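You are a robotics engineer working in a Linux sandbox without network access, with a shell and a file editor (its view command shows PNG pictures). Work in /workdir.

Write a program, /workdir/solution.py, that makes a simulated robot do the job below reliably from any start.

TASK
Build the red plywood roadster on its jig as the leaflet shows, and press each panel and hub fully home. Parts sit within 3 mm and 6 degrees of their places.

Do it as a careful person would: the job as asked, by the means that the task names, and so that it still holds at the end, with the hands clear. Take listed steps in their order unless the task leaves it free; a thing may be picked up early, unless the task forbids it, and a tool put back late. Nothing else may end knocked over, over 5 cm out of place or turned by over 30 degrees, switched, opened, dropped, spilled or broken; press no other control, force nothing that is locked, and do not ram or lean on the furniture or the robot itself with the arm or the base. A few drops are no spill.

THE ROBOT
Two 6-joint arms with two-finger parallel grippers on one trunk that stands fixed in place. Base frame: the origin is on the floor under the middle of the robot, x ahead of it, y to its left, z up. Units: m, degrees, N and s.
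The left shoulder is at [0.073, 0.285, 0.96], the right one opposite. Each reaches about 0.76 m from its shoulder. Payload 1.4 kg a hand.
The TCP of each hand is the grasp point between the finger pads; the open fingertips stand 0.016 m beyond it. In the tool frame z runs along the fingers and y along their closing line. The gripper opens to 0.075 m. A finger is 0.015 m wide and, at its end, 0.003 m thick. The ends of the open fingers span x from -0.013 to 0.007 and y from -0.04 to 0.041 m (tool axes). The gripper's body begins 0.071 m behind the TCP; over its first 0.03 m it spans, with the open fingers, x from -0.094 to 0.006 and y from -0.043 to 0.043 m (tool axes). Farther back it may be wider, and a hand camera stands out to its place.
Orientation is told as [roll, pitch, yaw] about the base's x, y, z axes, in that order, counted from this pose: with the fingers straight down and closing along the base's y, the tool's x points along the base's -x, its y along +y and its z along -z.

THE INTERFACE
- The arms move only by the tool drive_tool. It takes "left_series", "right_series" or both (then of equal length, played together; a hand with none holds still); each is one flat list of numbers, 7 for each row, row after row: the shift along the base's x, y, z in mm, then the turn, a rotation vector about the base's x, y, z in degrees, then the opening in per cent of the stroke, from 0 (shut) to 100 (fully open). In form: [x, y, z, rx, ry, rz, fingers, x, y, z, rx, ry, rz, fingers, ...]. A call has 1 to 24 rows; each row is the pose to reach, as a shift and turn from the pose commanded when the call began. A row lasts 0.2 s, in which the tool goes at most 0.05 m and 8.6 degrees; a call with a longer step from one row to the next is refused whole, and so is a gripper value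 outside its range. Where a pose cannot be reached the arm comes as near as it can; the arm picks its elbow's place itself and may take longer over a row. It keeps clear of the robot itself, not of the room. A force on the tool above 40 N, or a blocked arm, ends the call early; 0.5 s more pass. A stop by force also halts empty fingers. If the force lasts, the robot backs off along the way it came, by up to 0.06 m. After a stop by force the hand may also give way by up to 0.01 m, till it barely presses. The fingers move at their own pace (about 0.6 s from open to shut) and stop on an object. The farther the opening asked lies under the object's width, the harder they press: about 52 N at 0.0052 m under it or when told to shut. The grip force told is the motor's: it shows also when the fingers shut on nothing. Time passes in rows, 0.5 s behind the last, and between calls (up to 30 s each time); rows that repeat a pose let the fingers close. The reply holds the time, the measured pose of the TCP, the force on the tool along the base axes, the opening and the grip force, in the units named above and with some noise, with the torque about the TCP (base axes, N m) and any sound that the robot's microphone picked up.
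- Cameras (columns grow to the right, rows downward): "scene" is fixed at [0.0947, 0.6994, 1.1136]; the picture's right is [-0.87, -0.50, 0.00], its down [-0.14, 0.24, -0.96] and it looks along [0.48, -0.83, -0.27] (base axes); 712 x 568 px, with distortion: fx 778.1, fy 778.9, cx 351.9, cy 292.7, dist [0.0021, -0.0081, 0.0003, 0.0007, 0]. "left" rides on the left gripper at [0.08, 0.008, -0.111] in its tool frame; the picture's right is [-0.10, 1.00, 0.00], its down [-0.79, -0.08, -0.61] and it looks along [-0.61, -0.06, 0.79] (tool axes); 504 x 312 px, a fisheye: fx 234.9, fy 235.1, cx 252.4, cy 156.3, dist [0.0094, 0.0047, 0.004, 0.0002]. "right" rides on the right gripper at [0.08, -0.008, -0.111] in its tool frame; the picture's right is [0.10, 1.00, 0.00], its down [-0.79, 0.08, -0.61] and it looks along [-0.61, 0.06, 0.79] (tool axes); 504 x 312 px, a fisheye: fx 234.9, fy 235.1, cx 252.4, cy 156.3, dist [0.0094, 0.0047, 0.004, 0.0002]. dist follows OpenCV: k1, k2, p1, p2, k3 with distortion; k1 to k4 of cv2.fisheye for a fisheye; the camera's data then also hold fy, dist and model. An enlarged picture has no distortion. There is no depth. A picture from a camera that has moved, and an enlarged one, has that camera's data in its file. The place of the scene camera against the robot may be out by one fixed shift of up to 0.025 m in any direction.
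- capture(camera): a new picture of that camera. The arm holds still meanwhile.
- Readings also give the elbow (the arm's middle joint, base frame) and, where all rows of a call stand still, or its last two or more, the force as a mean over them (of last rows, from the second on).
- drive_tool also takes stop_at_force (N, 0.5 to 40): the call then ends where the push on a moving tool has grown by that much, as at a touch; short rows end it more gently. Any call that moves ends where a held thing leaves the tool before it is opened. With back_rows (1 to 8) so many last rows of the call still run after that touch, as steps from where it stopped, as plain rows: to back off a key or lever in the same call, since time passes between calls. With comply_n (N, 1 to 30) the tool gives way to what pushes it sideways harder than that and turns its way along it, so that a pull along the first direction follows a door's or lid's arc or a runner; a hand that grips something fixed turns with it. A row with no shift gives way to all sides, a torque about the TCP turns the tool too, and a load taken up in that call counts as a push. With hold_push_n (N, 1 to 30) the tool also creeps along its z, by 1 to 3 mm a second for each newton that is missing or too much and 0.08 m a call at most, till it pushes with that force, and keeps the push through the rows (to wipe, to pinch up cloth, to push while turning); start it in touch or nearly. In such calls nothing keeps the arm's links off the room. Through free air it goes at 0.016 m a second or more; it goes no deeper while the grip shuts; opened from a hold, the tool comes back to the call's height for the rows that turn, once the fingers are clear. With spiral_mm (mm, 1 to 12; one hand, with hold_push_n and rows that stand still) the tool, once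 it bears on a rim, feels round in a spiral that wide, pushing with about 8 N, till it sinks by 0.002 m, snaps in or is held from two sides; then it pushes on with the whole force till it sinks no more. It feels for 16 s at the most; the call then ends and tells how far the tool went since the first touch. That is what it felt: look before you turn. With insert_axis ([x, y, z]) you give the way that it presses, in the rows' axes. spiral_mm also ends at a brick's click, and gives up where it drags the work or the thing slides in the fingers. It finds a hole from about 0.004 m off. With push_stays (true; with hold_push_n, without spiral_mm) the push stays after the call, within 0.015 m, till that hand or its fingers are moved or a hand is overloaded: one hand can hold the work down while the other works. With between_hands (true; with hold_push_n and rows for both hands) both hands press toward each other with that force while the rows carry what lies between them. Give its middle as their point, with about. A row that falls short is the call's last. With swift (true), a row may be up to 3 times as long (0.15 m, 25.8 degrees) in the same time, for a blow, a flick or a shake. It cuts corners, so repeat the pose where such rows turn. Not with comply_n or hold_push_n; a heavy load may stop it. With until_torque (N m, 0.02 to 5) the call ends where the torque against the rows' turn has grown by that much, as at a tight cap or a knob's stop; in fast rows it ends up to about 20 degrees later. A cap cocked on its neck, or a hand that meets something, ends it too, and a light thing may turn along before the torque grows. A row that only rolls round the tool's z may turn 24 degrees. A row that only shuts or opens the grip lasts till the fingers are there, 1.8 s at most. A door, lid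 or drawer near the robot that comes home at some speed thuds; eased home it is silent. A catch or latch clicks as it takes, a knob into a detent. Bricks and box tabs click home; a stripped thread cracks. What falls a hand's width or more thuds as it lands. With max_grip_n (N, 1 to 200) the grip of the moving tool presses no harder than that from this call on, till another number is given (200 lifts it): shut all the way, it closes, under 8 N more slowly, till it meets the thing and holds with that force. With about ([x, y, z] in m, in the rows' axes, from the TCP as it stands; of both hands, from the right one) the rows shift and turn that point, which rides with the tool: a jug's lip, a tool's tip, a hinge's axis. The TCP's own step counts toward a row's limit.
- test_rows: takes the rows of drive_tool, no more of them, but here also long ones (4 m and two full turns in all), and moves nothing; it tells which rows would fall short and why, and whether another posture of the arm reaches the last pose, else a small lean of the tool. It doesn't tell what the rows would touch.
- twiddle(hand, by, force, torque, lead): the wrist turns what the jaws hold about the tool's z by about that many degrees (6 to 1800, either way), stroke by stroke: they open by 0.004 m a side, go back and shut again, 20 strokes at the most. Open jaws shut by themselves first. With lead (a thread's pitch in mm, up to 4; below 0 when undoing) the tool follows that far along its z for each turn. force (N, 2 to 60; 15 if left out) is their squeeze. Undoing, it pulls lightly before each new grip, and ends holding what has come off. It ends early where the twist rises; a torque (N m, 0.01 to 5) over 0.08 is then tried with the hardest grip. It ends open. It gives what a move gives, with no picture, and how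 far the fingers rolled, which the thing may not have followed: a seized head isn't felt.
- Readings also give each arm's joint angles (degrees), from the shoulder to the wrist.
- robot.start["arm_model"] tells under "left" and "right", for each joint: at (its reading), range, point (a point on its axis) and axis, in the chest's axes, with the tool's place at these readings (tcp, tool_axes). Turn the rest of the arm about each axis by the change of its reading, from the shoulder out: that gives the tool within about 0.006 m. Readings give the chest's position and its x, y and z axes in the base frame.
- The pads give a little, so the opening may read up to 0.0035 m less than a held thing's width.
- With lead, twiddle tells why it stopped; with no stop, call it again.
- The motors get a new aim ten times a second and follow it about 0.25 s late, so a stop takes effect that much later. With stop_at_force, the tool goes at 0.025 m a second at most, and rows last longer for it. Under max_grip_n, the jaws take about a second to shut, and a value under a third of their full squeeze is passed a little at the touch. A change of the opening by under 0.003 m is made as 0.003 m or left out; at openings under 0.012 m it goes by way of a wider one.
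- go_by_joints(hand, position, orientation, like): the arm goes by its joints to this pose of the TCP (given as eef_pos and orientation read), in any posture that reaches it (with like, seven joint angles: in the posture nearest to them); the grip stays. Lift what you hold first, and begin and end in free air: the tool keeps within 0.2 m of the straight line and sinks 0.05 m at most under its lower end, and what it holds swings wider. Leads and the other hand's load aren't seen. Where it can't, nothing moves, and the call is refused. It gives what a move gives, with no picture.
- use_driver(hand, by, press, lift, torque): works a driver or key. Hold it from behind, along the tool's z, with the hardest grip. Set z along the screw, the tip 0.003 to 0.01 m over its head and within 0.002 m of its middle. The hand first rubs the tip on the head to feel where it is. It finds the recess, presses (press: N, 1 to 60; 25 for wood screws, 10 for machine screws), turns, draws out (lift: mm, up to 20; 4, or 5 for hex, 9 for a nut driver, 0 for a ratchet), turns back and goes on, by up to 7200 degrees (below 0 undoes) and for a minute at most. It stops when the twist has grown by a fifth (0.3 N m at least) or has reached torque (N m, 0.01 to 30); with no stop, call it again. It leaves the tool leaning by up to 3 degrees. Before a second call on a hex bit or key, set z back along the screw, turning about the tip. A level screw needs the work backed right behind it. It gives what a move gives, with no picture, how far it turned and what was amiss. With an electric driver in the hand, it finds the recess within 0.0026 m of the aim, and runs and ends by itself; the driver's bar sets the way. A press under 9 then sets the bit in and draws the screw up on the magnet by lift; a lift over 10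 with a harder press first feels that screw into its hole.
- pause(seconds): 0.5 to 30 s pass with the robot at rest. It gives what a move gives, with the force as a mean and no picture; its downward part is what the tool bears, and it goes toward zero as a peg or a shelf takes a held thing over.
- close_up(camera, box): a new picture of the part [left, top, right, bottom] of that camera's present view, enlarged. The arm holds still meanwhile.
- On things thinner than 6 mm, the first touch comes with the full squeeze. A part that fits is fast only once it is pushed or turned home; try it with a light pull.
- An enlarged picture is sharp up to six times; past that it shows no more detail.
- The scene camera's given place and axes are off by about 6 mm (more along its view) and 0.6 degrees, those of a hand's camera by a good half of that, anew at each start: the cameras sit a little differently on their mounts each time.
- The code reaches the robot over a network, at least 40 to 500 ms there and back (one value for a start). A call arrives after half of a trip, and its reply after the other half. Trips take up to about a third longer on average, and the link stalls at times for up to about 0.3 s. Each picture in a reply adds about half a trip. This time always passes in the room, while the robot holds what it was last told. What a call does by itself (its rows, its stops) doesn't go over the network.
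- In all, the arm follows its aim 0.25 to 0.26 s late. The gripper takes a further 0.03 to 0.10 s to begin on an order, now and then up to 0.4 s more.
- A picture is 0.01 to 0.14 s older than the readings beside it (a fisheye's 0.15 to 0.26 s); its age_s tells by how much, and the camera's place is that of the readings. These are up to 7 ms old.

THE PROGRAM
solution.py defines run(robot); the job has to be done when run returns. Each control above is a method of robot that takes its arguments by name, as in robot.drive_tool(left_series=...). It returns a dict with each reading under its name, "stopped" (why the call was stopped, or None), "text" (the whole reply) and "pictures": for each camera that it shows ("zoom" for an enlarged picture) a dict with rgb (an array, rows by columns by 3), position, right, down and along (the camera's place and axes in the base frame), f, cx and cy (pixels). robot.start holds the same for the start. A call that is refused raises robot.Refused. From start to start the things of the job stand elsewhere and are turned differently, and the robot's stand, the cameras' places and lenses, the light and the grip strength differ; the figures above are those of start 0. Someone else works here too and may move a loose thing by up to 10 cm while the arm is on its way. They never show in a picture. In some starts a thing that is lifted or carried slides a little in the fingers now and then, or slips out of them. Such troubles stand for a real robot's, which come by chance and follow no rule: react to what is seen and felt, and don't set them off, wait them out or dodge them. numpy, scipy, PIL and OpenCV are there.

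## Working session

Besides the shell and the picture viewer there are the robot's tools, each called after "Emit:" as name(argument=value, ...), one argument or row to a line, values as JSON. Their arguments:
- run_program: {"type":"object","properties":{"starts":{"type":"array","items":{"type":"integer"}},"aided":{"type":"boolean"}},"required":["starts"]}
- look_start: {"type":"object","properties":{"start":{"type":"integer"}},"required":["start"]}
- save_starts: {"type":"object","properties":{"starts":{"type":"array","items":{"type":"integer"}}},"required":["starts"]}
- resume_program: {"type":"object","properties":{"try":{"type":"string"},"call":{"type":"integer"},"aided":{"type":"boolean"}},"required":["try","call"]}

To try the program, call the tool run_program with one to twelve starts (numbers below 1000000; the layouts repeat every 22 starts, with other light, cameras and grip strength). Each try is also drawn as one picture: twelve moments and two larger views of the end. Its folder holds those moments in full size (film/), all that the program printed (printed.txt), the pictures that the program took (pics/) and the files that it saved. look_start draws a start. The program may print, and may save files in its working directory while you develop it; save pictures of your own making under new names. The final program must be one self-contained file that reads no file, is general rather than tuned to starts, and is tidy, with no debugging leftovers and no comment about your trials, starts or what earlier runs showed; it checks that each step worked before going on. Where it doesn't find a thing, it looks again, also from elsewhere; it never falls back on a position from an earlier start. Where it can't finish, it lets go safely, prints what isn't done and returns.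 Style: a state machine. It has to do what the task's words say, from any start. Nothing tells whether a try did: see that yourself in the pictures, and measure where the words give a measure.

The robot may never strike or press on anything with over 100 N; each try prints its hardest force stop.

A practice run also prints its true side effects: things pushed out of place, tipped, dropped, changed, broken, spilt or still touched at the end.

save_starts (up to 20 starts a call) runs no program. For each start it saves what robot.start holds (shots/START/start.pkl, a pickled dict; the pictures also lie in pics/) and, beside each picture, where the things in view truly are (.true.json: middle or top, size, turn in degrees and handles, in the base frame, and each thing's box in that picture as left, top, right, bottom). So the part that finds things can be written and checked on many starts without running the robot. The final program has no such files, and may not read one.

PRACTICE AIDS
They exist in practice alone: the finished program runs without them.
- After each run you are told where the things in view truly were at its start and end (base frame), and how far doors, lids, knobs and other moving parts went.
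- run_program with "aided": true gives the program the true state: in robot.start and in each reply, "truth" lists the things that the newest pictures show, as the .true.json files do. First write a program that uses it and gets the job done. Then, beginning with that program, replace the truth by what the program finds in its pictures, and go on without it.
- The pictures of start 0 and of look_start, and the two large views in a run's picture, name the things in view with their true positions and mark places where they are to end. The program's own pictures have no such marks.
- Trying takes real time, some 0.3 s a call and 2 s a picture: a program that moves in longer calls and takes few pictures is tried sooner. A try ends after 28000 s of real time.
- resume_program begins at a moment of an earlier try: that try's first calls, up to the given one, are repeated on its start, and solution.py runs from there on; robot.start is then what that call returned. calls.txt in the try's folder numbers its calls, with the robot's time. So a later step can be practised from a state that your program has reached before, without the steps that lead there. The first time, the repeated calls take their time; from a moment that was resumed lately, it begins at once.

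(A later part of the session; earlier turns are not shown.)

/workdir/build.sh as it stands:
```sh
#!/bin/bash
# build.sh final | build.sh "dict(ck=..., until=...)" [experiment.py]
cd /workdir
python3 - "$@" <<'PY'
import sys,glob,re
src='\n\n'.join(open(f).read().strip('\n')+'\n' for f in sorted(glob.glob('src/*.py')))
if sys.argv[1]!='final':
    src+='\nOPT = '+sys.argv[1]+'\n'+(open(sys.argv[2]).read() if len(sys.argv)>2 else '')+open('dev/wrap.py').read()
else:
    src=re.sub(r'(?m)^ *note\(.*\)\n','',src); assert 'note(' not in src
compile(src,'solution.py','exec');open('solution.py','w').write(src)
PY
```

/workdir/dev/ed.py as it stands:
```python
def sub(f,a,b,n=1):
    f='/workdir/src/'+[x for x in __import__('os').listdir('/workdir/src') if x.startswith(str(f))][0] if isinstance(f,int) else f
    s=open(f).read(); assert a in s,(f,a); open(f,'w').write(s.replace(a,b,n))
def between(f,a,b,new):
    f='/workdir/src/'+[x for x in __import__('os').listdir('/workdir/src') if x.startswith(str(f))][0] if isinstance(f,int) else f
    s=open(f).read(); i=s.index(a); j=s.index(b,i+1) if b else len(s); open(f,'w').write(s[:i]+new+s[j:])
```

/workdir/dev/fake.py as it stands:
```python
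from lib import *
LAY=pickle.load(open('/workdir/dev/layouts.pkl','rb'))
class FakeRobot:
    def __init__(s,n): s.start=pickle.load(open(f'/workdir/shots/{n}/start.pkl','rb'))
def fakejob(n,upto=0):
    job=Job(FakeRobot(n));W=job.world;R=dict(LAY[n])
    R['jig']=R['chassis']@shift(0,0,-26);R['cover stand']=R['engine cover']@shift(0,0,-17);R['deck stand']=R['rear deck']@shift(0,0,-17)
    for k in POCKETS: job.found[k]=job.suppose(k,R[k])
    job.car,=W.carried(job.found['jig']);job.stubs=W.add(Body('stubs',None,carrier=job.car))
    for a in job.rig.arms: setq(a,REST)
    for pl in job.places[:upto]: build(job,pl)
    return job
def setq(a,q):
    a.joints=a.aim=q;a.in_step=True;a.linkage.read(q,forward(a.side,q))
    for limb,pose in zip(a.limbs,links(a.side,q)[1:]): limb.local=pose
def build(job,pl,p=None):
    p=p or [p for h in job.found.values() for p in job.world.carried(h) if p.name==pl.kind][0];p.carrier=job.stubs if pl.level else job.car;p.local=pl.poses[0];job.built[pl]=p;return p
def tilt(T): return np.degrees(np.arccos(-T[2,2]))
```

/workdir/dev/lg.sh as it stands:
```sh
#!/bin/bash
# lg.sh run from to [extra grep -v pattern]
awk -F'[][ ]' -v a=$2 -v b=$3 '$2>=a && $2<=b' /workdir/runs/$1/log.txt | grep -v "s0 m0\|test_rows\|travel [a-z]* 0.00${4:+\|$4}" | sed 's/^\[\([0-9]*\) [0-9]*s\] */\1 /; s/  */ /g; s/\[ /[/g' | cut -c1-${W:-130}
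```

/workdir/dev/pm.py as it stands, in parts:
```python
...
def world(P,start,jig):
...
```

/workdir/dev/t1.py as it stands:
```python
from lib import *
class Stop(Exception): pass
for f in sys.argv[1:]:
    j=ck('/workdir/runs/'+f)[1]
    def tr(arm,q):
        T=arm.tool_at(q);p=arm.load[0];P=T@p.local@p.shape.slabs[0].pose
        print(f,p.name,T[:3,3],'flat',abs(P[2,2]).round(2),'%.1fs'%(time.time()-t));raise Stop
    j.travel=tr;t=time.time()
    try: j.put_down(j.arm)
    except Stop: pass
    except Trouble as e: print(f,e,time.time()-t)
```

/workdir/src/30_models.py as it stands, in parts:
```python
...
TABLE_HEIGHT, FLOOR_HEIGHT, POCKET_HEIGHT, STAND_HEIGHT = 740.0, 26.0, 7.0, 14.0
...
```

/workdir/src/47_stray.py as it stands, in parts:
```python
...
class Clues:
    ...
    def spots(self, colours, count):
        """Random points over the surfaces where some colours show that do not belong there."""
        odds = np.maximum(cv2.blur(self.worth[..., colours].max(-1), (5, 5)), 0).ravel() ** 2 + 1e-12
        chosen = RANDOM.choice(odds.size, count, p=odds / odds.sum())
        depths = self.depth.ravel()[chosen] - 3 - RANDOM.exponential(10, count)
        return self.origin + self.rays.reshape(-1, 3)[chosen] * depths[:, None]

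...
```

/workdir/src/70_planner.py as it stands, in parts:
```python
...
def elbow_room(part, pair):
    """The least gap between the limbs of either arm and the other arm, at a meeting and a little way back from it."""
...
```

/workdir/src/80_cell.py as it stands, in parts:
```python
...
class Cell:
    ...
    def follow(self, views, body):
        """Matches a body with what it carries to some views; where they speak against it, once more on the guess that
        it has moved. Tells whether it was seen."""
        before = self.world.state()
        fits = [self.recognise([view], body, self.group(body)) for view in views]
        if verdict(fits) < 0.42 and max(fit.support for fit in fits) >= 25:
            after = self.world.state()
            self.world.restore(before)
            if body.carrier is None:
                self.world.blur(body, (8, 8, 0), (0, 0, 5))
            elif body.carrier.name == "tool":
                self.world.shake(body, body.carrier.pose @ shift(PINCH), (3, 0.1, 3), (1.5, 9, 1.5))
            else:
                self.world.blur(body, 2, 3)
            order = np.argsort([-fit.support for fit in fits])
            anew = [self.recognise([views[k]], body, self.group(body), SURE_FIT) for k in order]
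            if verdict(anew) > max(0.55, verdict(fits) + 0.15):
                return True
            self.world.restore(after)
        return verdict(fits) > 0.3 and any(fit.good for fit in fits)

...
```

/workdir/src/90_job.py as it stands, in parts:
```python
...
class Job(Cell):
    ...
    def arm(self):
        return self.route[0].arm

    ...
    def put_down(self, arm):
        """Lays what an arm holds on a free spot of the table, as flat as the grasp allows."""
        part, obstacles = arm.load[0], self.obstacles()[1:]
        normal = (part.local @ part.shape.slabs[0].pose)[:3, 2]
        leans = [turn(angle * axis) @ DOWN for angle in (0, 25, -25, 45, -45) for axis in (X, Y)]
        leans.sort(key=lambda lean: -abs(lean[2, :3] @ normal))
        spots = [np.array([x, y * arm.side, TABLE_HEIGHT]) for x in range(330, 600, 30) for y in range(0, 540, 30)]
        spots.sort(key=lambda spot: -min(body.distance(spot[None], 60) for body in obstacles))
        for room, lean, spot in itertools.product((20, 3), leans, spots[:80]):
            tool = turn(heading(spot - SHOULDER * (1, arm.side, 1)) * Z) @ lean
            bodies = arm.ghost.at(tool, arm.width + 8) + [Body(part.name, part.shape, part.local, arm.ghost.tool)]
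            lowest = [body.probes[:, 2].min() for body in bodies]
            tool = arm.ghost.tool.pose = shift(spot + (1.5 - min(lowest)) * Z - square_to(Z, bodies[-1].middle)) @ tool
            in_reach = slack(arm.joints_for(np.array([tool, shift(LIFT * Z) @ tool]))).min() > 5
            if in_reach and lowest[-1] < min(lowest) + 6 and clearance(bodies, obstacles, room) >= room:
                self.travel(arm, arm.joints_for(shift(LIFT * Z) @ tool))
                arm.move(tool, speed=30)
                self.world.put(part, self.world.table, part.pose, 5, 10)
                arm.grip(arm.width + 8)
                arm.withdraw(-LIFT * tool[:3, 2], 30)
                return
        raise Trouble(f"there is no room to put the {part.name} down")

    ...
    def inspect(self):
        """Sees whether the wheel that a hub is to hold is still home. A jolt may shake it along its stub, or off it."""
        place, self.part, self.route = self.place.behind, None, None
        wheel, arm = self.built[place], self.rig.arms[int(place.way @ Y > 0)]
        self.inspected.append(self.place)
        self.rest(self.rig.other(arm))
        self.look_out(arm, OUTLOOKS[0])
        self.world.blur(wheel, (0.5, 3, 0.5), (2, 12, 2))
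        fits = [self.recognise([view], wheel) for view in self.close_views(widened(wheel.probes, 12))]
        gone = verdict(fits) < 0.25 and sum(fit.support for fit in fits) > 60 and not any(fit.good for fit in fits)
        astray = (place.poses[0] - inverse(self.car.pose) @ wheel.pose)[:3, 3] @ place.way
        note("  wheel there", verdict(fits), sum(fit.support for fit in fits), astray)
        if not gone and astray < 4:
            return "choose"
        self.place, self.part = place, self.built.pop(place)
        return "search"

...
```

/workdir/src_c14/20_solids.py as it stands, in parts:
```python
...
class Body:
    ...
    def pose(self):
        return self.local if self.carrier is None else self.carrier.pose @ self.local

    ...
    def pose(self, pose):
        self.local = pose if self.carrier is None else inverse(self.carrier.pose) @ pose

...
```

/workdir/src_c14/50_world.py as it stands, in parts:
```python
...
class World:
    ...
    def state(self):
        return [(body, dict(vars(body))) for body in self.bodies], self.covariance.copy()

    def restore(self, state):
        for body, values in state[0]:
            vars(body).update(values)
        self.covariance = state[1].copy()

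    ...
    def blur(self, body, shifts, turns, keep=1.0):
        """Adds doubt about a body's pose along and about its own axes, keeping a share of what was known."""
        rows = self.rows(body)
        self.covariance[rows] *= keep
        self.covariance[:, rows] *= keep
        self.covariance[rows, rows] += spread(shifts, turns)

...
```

View /tmp/m.png

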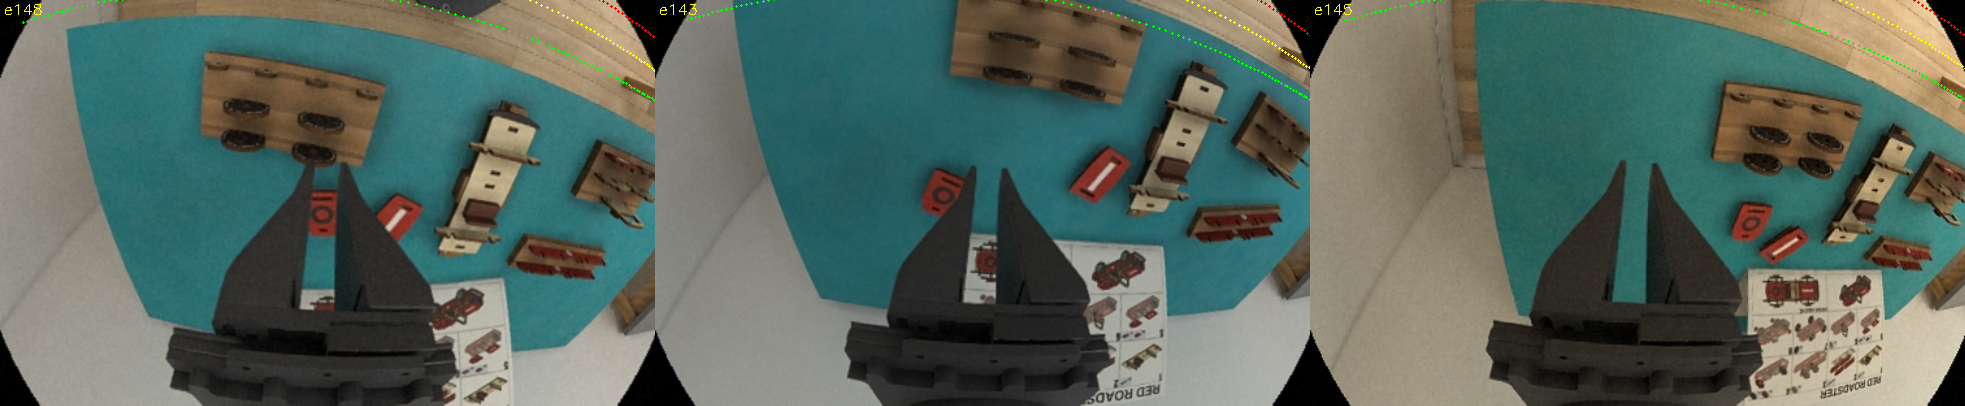

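```bash
cd /workdir/dev; cat > _e.py <<'E'
from ed import *
sub(90,'''        spots = [np.array([x, y * arm.side, TABLE_HEIGHT]) for x in range(330, 600, 30) for y in range(0, 540, 30)]
''','''        spots = [self.found["jig"].pose[:3, 3] + (x, y * arm.side, 0)
                 for x in range(-110, 100, 25) for y in range(90, 470, 25)]
''')
sub(90,'leans, spots[:80])','leans, spots)')
E
python3 _e.py; python3 t1.py 046_start148/ck1249.pkl $(cd ../runs; for r in 046_start150 046_start143; do grep -h "STATE offer" $r/log.txt | sed 's/^\[\([0-9]*\).*/\1/' | awk -v r=$r 'NR%2==1{printf "%s/ck%04d.pkl ",r,$1}'; done)
(OMP_NUM_THREADS=1 PERT=1 python3 sim.py 0 2 4 6 8 10 12 14 16 18 20 > /tmp/s0.txt 2>&1 &  OMP_NUM_THREADS=1 PERT=1 python3 sim.py 1 3 5 7 9 11 13 15 17 19 21 > /tmp/s1.txt 2>&1 &) 
```

```text
046_start148/ck1249.pkl hub [ 384.93 -569.83  811.03] flat 0.82 0.0s
046_start150/ck0079.pkl side [ 350.44 -443.84  863.48] flat 0.71 0.1s
046_start150/ck0301.pkl wall [457.56 130.82 839.18] flat 0.71 0.1s
046_start150/ck0424.pkl tailboard [460.12 128.99 831.55] flat 0.83 0.1s
046_start150/ck0548.pkl rear deck [ 430.92 -463.88  803.9 ] flat 1.0 0.1s
046_start150/ck0663.pkl windscreen [458.9  123.76 865.15] flat 0.51 0.3s
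046_start150/ck0823.pkl wheel [ 453.06 -425.56  828.92] flat 0.72 0.1s
046_start150/ck0941.pkl wheel [ 426.33 -463.03  831.94] flat 0.71 0.1s
046_start150/ck1173.pkl hub [ 432.62 -440.26  810.26] flat 0.77 0.1s
046_start150/ck1366.pkl hub [ 431.95 -440.58  810.91] flat 0.82 0.0s
046_start143/ck0054.pkl side [347.75 377.25 840.49] flat 0.71 0.1s
046_start143/ck0239.pkl wall [382.88 371.94 826.57] flat 0.87 0.1s
046_start143/ck0388.pkl tailboard [ 370.6  -472.31  845.04] flat 0.59 0.1s
046_start143/ck0512.pkl rear deck [ 362.6  -469.23  803.89] flat 1.0 0.1s
046_start143/ck0628.pkl windscreen [365.5  393.18 864.7 ] flat 0.49 0.1s
046_start143/ck0742.pkl wheel [ 367.28 -444.98  831.31] flat 0.71 0.1s
046_start143/ck0859.pkl wheel [ 367.89 -445.16  831.42] flat 0.71 0.0s
046_start143/ck1015.pkl hub [ 349.72 -510.87  809.85] flat 0.83 0.0s
046_start143/ck1172.pkl hub [ 349.75 -510.84  809.49] flat 0.82 0.0s
```

```bash
sleep 560; cat /tmp/s0.txt /tmp/s1.txt | grep -v "^    [0-9]*s$" | cut -c1-120 | grep -E "layout|Setback|Not done|side|Error" | head -90
```

```text
layout 0 [508. -51.]
layout 2 [558. 100.]
    left side choose | == left side 24.9 ['left', 'right', 'right']
    right side choose | == right side 20.3 ['left', 'right', 'right']
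layout 4 [509.  98.]
    right side choose | == right side 13.8 ['left', 'left']
layout 6 [558.  -1.]
    left side choose | == left side 18.8 ['left', 'right', 'right']
    right side choose | == right side 19.1 ['left', 'right', 'right']
layout 8 [ 508. -100.]
    rear left wheel make_room | == shove side rack left 8.349118995441927
layout 10 [507.  -0.]
    right side choose | == right side 24.6 ['left', 'right', 'right']
layout 12 [508.   1.]
layout 1 [508. 100.]
    left side choose | == left side 24.9 ['left', 'right', 'right']
    right side choose | == right side 24.6 ['left', 'right', 'right']
layout 3 [ 458. -101.]
layout 5 [508. -99.]
    rear left wheel make_room | == shove side rack left 6.803995673381241
layout 7 [558.   0.]
    left side choose | == left side 35.1 ['left', 'right', 'left', 'left']
    right side choose | == right side 36.4 ['left', 'right', 'left', 'left']
layout 9 [509.  99.]
    left side choose | == left side 24.0 ['left', 'right', 'right']
    right side choose | == right side 27.1 ['left', 'right', 'right']
layout 11 [458. -50.]
    right side choose | == right side 19.5 ['left', 'left']
layout 13 [508. 100.]
```

```bash
sleep 330; cat /tmp/s0.txt /tmp/s1.txt | grep -E "Setback|Not done|Error|travel|built" | sort | uniq -c | cut -c1-130; pgrep -f sim.py; cd /workdir; ./build.sh "dict(ck='/workdir/runs/046_start148/ck1168.pkl')"
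```

```text
      3     rear left wheel make_room |   travel left 0.0 0.0
     19 The roadster is built.
15284
15285
```

Emit:
resume_program(
  try="046_start148",
  call=1168,
)

```text
start 148: the program ran to its end; ended at 2046 s after 134 calls; force stops 0; side effects: none; picture: runs/048_start148/film.png
truly, at the start (base frame, m): black road wheel middle [0.443, -0.346, 0.775], turned -95.0 degrees; black road wheel middle [0.435, -0.436, 0.775], turned -95.0 degrees; black road wheel middle [0.484, -0.35, 0.775], turned -95.0 degrees; black road wheel middle [0.477, -0.439, 0.775], turned -95.0 degrees; red body side middle [0.605, 0.164, 0.767], turned 177.0 degrees; red body side middle [0.647, 0.162, 0.767], turned 177.0 degrees; black radiator middle [0.396, 0.243, 0.775], turned -90.0 degrees; red tailboard middle [0.396, 0.143, 0.775], turned -90.0 degrees; pale cross wall middle [0.434, 0.243, 0.775], turned -90.0 degrees; pale cross wall middle [0.434, 0.143, 0.775], turned -90.0 degrees; big windscreen middle [0.479, 0.193, 0.791], turned -90.0 degrees; striped engine cover middle [0.585, -0.222, 0.757], turned -110.0 degrees; red rear deck middle [0.588, -0.327, 0.757], turned -80.0 degrees; pale hub middle [0.404, -0.298, 0.76], turned 85.0 degrees; pale hub middle [0.399, -0.358, 0.76], turned 85.0 degrees; pale hub middle [0.395, -0.418, 0.76], turned 85.0 degrees
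truly, at the end (base frame, m): black road wheel middle [0.577, -0.05, 0.773], turned -178.0 degrees; black road wheel middle [0.579, -0.144, 0.773], turned 2.0 degrees; black road wheel middle [0.436, -0.045, 0.773], turned 2.0 degrees; black road wheel middle [0.44, -0.15, 0.773], turned 2.0 degrees; red body side middle [0.514, -0.067, 0.786], turned -88.0 degrees; red body side middle [0.516, -0.133, 0.786], turned -88.0 degrees; black radiator middle [0.405, -0.104, 0.789], turned -88.0 degrees; red tailboard middle [0.611, -0.096, 0.789], turned -88.0 degrees; pale cross wall middle [0.472, -0.101, 0.789], turned -88.0 degrees; pale cross wall middle [0.554, -0.098, 0.789], turned -88.0 degrees; big windscreen middle [0.5, -0.1, 0.805], turned -88.0 degrees; striped engine cover middle [0.439, -0.103, 0.813], turned -88.0 degrees; red rear deck middle [0.584, -0.097, 0.813], turned -88.0 degrees; pale hub middle [0.58, -0.151, 0.774], turned -178.0 degrees; pale hub middle [0.576, -0.044, 0.774], turned -178.0 degrees; pale hub middle [0.402, -0.563, 0.743], turned 178.0 degrees
Setback in offer: the front left hub is out of sight
Setback in offer: the front left hub is out of sight
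Setback in offer: the front left hub is out of sight
Setback in offer: the front left hub is out of sight
Setback in offer: the front left hub is out of sight
Setback in offer: the front left hub is out of sight
Setback in offer: the front left hub is out of sight
Setback in offer: the front left hub is out of sight
Not done: front left hub, front right hub
calls 1302 real 1439 sim 2046.0
```

```bash
cd /workdir; W=150 dev/lg.sh 048_start148 1168 1255 "see wheel rack" | head -60
```

```text
1168 STATE spin front left hub t=0
1174 see hub F q0.76 s14 m1 [-0.2 0.2 -0. -0. -0.4 -0.1]
1174 see hub S q0.96 s62 m2 [0.1 -0.2 0.2 0.3 0.3 0.3]
1174 see hub Z q0.53 s39 m1 [0.1 0.1 0.1 -0. 0.1 -0. ]
1174 spin 0 0.75 0.75
1175 servo r [-1.6 1.4 -1.8 0. 0.3 -0.1] -> [-1.6 1.4 -1.8 0. 0.3 -0.1] n 0
1178 see hub S q0.97 s53 m0 [-0. 0. -0. 0.1 -0. 0. ]
1178 see hub Z q0.49 s40 m2 [0.1 0.5 0.3 0. -0.2 0. ]
1178 spin 0 0.71 0.71
1180 servo r [-0.4 2.8 -3.6 0.3 -0.2 0.5] -> [-0.5 -0.4 -0.5 -0.1 -0.6 -0.1] n 2
1181 == width 5.10 6 [0.52 0.36 0.47 0.15 0.61 0.12]
1187 see hub S q0.94 s64 m0 [-0. -0.1 0.1 2.3 -0.3 0.1]
1187 see hub Z q0.64 s41 m1 [0.1 0. -0.5 0. -0.3 0. ]
1187 spin 0 0.71 0.71
1187 spun [0. 0. 0. 25. -0. 0.] [0.04 0.01 0.03 2.38 -0.16 0.05]
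1187 STATE choose front left hub t=1841
1187 == front left hub 7.20 ['right', 'right']
1187 STATE pick front left hub t=1841
1194 see hub F q0.89 s18 m0 [-0. -0. 0. 0. 0. -0.]
1194 see hub S q0.94 s63 m0 [-0. 0. -0. -0.1 0.1 0. ]
1194 see hub Z q0.91 s62 m0 [-0. 0. 0.1 0. 0.1 -0. ]
1194 spin 0 0.76 0.76
1195 servo r [-0.2 1.4 1.1 -0.1 -0.1 0. ] -> [-0.2 1.4 1.1 -0.1 -0.1 0. ] n 0
1198 see hub S q0.90 s50 m0 [0. -0. -0. -0. 0. 0.]
1198 see hub Z q0.85 s57 m0 [-0. 0. 0. 0. 0. -0.]
1198 spin 0 0.78 0.78
1200 servo r [-0.3 1.3 -3.3 -0.1 0.1 0.1] -> [-0.4 0.6 -0.7 -0.2 -0.1 -0. ] n 2
1201 == width 24.20 26 [0.56 -0.56 0.84 0.15 0.05 0.02]
1203 STATE carry front left hub t=1874
1205 see hub S q0.92 s73 m6 [0.3 -0.1 2.3 10.9 -1.2 0.4]
1205 see hub Z q0.99 s73 m3 [-0.2 -0. 1.2 0.4 0.1 -0.1]
1205 spin 0 0.85 0.85
1205 held off plan by [1.17 -0.65 -2.69 -0.19 11.31 -0.18]
1205 ['right', 'right'] 10.76
1205 STATE offer front left hub t=1874
1212 see chassis F q0.73 s494 m1 [0.7 1. -0.2 -0. -0.2 0.1]
1212 see chassis S q0.85 s1565 m0 [-0. -0. 0. 0. 0. 0.]
1212 see chassis Z q0.56 s441 m5 [-0.1 -0. -0.2 0. 0. 0.1]
1212 see hub F q0.98 s53 m0 [0.1 0. -0.1 0. 0.1 0.1]
1212 see hub S q0.97 s113 m2 [-0.2 -0.1 0. -0.1 -0.1 -0.3]
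1212 see hub Z q0.99 s102 m1 [-0.1 0.1 0.1 0. 0. 0.1]
1215 see chassis S q0.83 s1661 m0 [0. -0.1 0. 0. 0. 0. ]
1215 see chassis Z q0.54 s193 m1 [-0.2 -0.3 -1.2 0.2 0.2 0.1]
1215 see hub Z q0.25 s104 m0 BAD [-0. -0.1 0. 0. 0. 0.1]
1215 see hub Z q0.26 s105 m0 BAD [-0.9 -0.9 1.2 -1.3 -0.5 -0.6]
1215 TROUBLE Setback in offer: the front left hub is out of sight
1215 STATE recover front left hub t=1890
1216 STATE carry front left hub t=1895
1218 see hub S q0.96 s115 m1 [-0.1 -2.2 0.4 0.1 -0.1 -0.4]
1218 see hub Z q0.98 s109 m4 [0.1 1.7 -0. 0.1 -0.1 0.4]
1218 spin 0 0.90 0.90
1218 held off plan by [-0.28 -0.14 -0.28 0.17 -0.09 -0.07]
1218 ['right', 'right'] 17.72
1218 STATE offer front left hub t=1895
1223 see chassis F q0.72 s474 m1 [-0.1 1.2 0.2 -0.1 -0.2 0.1]
1223 see chassis S q0.84 s1621 m0 [-0. -0. 0. 0. 0. -0.]
1223 see chassis Z q0.60 s424 m3 [-0. 0. -0.2 -0. 0. 0.1]
1223 see hub F q0.98 s53 m0 [0.3 0.1 -0.4 0. 0.1 0.1]
1223 see hub S q0.97 s113 m1 [-0.2 -0.1 0.1 -0.1 -0.1 -0.3]
1223 see hub Z q0.99 s102 m2 [-0.1 0.1 0. -0. 0. 0.1]
```

```bash
cd /workdir; ./build.sh "dict(ck='/workdir/runs/046_start148/ck1168.pkl', set=dict(state='choose', place=None))"; cat /tmp/s0.txt /tmp/s1.txt | grep -E "Setback|Not done|Error|travel|built" | sort | uniq -c | cut -c1-130
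```

```text
      3     rear left wheel make_room |   travel left 0.0 0.0
     22 The roadster is built.
```

Emit:
resume_program(
  try="046_start148",
  call=1168,
)

```text
start 148: the program ran to its end; ended at 2171 s after 233 calls; force stops 0; side effects: none; picture: runs/049_start148/film.png
truly, at the start (base frame, m): black road wheel middle [0.443, -0.346, 0.775], turned -95.0 degrees; black road wheel middle [0.435, -0.436, 0.775], turned -95.0 degrees; black road wheel middle [0.484, -0.35, 0.775], turned -95.0 degrees; black road wheel middle [0.477, -0.439, 0.775], turned -95.0 degrees; red body side middle [0.605, 0.164, 0.767], turned 177.0 degrees; red body side middle [0.647, 0.162, 0.767], turned 177.0 degrees; black radiator middle [0.396, 0.243, 0.775], turned -90.0 degrees; red tailboard middle [0.396, 0.143, 0.775], turned -90.0 degrees; pale cross wall middle [0.434, 0.243, 0.775], turned -90.0 degrees; pale cross wall middle [0.434, 0.143, 0.775], turned -90.0 degrees; big windscreen middle [0.479, 0.193, 0.791], turned -90.0 degrees; striped engine cover middle [0.585, -0.222, 0.757], turned -110.0 degrees; red rear deck middle [0.588, -0.327, 0.757], turned -80.0 degrees; pale hub middle [0.404, -0.298, 0.76], turned 85.0 degrees; pale hub middle [0.399, -0.358, 0.76], turned 85.0 degrees; pale hub middle [0.395, -0.418, 0.76], turned 85.0 degrees
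truly, at the end (base frame, m): black road wheel middle [0.578, -0.054, 0.773], turned 180.0 degrees; black road wheel middle [0.577, -0.148, 0.773], turned 0.0 degrees; black road wheel middle [0.437, -0.053, 0.773], turned 0.0 degrees; black road wheel middle [0.437, -0.147, 0.773], turned 0.0 degrees; red body side middle [0.514, -0.067, 0.786], turned -90.0 degrees; red body side middle [0.514, -0.133, 0.786], turned -90.0 degrees; black radiator middle [0.405, -0.1, 0.789], turned -90.0 degrees; red tailboard middle [0.611, -0.101, 0.789], turned -90.0 degrees; pale cross wall middle [0.472, -0.1, 0.789], turned -90.0 degrees; pale cross wall middle [0.554, -0.101, 0.789], turned -90.0 degrees; big windscreen middle [0.499, -0.1, 0.805], turned -90.0 degrees; striped engine cover middle [0.438, -0.1, 0.813], turned -90.0 degrees; red rear deck middle [0.584, -0.101, 0.813], turned -90.0 degrees; pale hub middle [0.577, -0.155, 0.774], turned 180.0 degrees; pale hub middle [0.578, -0.047, 0.774], turned 180.0 degrees; pale hub middle [0.437, -0.154, 0.774], turned 0.0 degrees
The roadster is built.
calls 1401 real 338 sim 2170.7
```

```bash
cd /workdir; W=150 dev/lg.sh 049_start148 1168 1401 "see wheel rack" | grep -E "STATE|wheel there|see wheel|==|confirm" | head -50
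```

```text
1168 STATE choose t=0
1168 STATE inspect front left hub t=0
1177 see wheel Z q0.76 s116 m11 [-0.6 10.1 0. -0.1 -0.5 0.2]
1177 wheel there 0.75 116.44 9.35
1177 STATE search front left wheel t=1822
1190 see wheel Z q0.88 s73 m0 [-0.3 -0.5 0.2 -0.3 0.1 -0.3]
1190 see wheel Z q0.76 s130 m1 [0.2 1.4 -0.6 0.4 0.2 0.2]
1190 see wheel Z q0.88 s79 m0 [0. 0. -0. -0. 0.2 -0. ]
1190 see wheel Z q0.75 s127 m0 [-0.1 0.2 0.2 -0. -0.1 0. ]
1190 confirm 0.72 206 [430.07 -54.33 773.73] [-0.18 0. 0.98]
1190 STATE regrasp front left wheel t=1839
1190 == again right 1.58
1199 see wheel F q0.80 s36 m0 [0.6 -0.1 -0.2 0.2 -0. -0.1]
1199 see wheel Z q0.94 s150 m4 [-0.3 0.1 -0.2 -0.4 -0.2 -0. ]
1203 see wheel Z q0.92 s137 m1 [0.2 -0. -0.2 0.1 -0. -0. ]
1206 == width 5.10 6 [-0.13 -0.25 -0.11 0. 0.23 0.03]
1208 see wheel Z q0.93 s86 m0 [-0.2 0. 0.4 0. 0.3 -0.3]
1208 STATE insert front left wheel t=1868
1212 see wheel Z q0.89 s63 m0 [0. -0.1 0. -0.1 0.1 -0.1]
1212 STATE let_go front left wheel t=1874
1216 see wheel Z q0.87 s62 m0 [-0. 0. 0.1 -0. 0.1 0. ]
1218 STATE check front left wheel t=1885
1221 see wheel F q0.71 s29 m0 [0.1 -0.7 -0.3 0.8 -0.1 0.5]
1221 see wheel Z q0.84 s160 m5 [-0.4 -0.3 -0.5 -1.1 0.2 -0.5]
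1221 == final front left wheel True False [-0.3 -0. -0.8 -0.3 0.1 0. ]
1221 STATE choose front left wheel t=1885
1221 STATE inspect front left hub t=1885
1229 see wheel Z q0.76 s126 m2 [-0.9 1.5 0.3 -0.2 -3.8 -0. ]
1229 wheel there 0.75 125.99 1.40
1229 STATE choose front left hub t=1899
1229 == front left hub 10.30 ['right', 'right']
1229 STATE spin front left hub t=1899
1245 == width 5.10 6 [-0.38 -0.11 -0.5 -0.33 -0.24 0.07]
1251 STATE choose front left hub t=1942
1251 == front left hub 7.90 ['right', 'right']
1251 STATE pick front left hub t=1942
1264 == width 24.20 26 [0.43 -0.88 0.31 -0.07 -0.18 0.07]
1266 STATE carry front left hub t=1972
1268 STATE offer front left hub t=1972
1288 STATE insert front left hub t=2000
1295 STATE press front left hub t=2009
1297 == push 14 False [-0. 1.7 0.7 0.2 -0.1 -0.1] 24.20
1299 == push 20 True [-0.1 0.2 1. 0.4 -0.2 0.1] 24.20
1299 STATE let_go front left hub t=2019
1306 STATE check front left hub t=2031
1309 == final front left hub True True [-0. 0.1 0. -0. 0. -0. ]
1309 STATE choose front left hub t=2031
1309 STATE inspect front right hub t=2031
1317 see wheel Z q0.79 s192 m1 [-0.5 -0.3 -0.1 -0.1 -4.4 -0.1]
1317 see wheel S q0.87 s467 m5 [-0. 0.1 -0.8 0. -0.2 0. ]
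```

```bash
cd /workdir/dev; cat > _e.py <<'E'
from ed import *
sub(90,'''        self.world.blur(wheel, (0.5, 3, 0.5), (2, 12, 2))
        fits''','''        before = self.world.state()
        self.world.blur(wheel, (0.5, 3, 0.5), (2, 12, 2))
        fits''')
sub(90,'''        if not gone and astray < 4:
''','''        if not gone and astray < 4:
            self.world.restore(before)
''')
E
python3 _e.py; cat ../src/50_world.py | sed -n 1,60p; cd ..; ./build.sh "dict()"
```

```text
# ------------------------------------------------------------------------------------------------------------- world

class World:
    """The bodies known so far, with one covariance over the errors of their poses, each in the body's own frame."""

    def __init__(self):
        self.bodies, self.covariance = [], np.zeros((0, 0))
        self.table = self.add(Body("table", SHAPES["table"]))

    @property
    def scene(self):
        return [body for body in self.bodies if body.shape is not None]

    def add(self, body, shifts=0, turns=0):
        self.bodies.append(body)
        self.covariance = np.pad(self.covariance, (0, 6))
        self.blur(body, shifts, turns)
        return body

    def remove(self, body):
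        for child in self.carried(body):
            self.remove(child)
        self.covariance = np.delete(np.delete(self.covariance, self.rows(body), 0), self.rows(body), 1)
        self.bodies.remove(body)

    def state(self):
        return [(body, dict(vars(body))) for body in self.bodies], self.covariance.copy()

    def restore(self, state):
        for body, values in state[0]:
            vars(body).update(values)
        self.covariance = state[1].copy()

    def carried(self, carrier):
        return [body for body in self.bodies if body.carrier is carrier]

    def rows(self, body):
        start = 6 * self.bodies.index(body)
        return slice(start, start + 6)

    def blur(self, body, shifts, turns, keep=1.0):
        """Adds doubt about a body's pose along and about its own axes, keeping a share of what was known."""
        rows = self.rows(body)
        self.covariance[rows] *= keep
        self.covariance[:, rows] *= keep
        self.covariance[rows, rows] += spread(shifts, turns)

    def shake(self, body, about, shifts, turns):
        """Adds doubt about a body's pose along and about the axes of another pose."""
        link = np.linalg.inv(body.effect(about[:3, 3]))
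        self.covariance[self.rows(body), self.rows(body)] += link @ spread(shifts, turns, about) @ link.T

    def loosen(self, body, shifts, turns, keep):
        """Lets a body that wanders round its usual pose forget part of where it was."""
        body.local = moved(body.usual, keep * difference(body.local, body.usual))
        self.blur(body, *(np.sqrt(1 - keep ** 2) * np.asarray(size) for size in (shifts, turns)), keep)

    def put(self, body, carrier, pose, shifts=0.05, turns=0.05):
        body.carrier = carrier
        body.pose = pose
```

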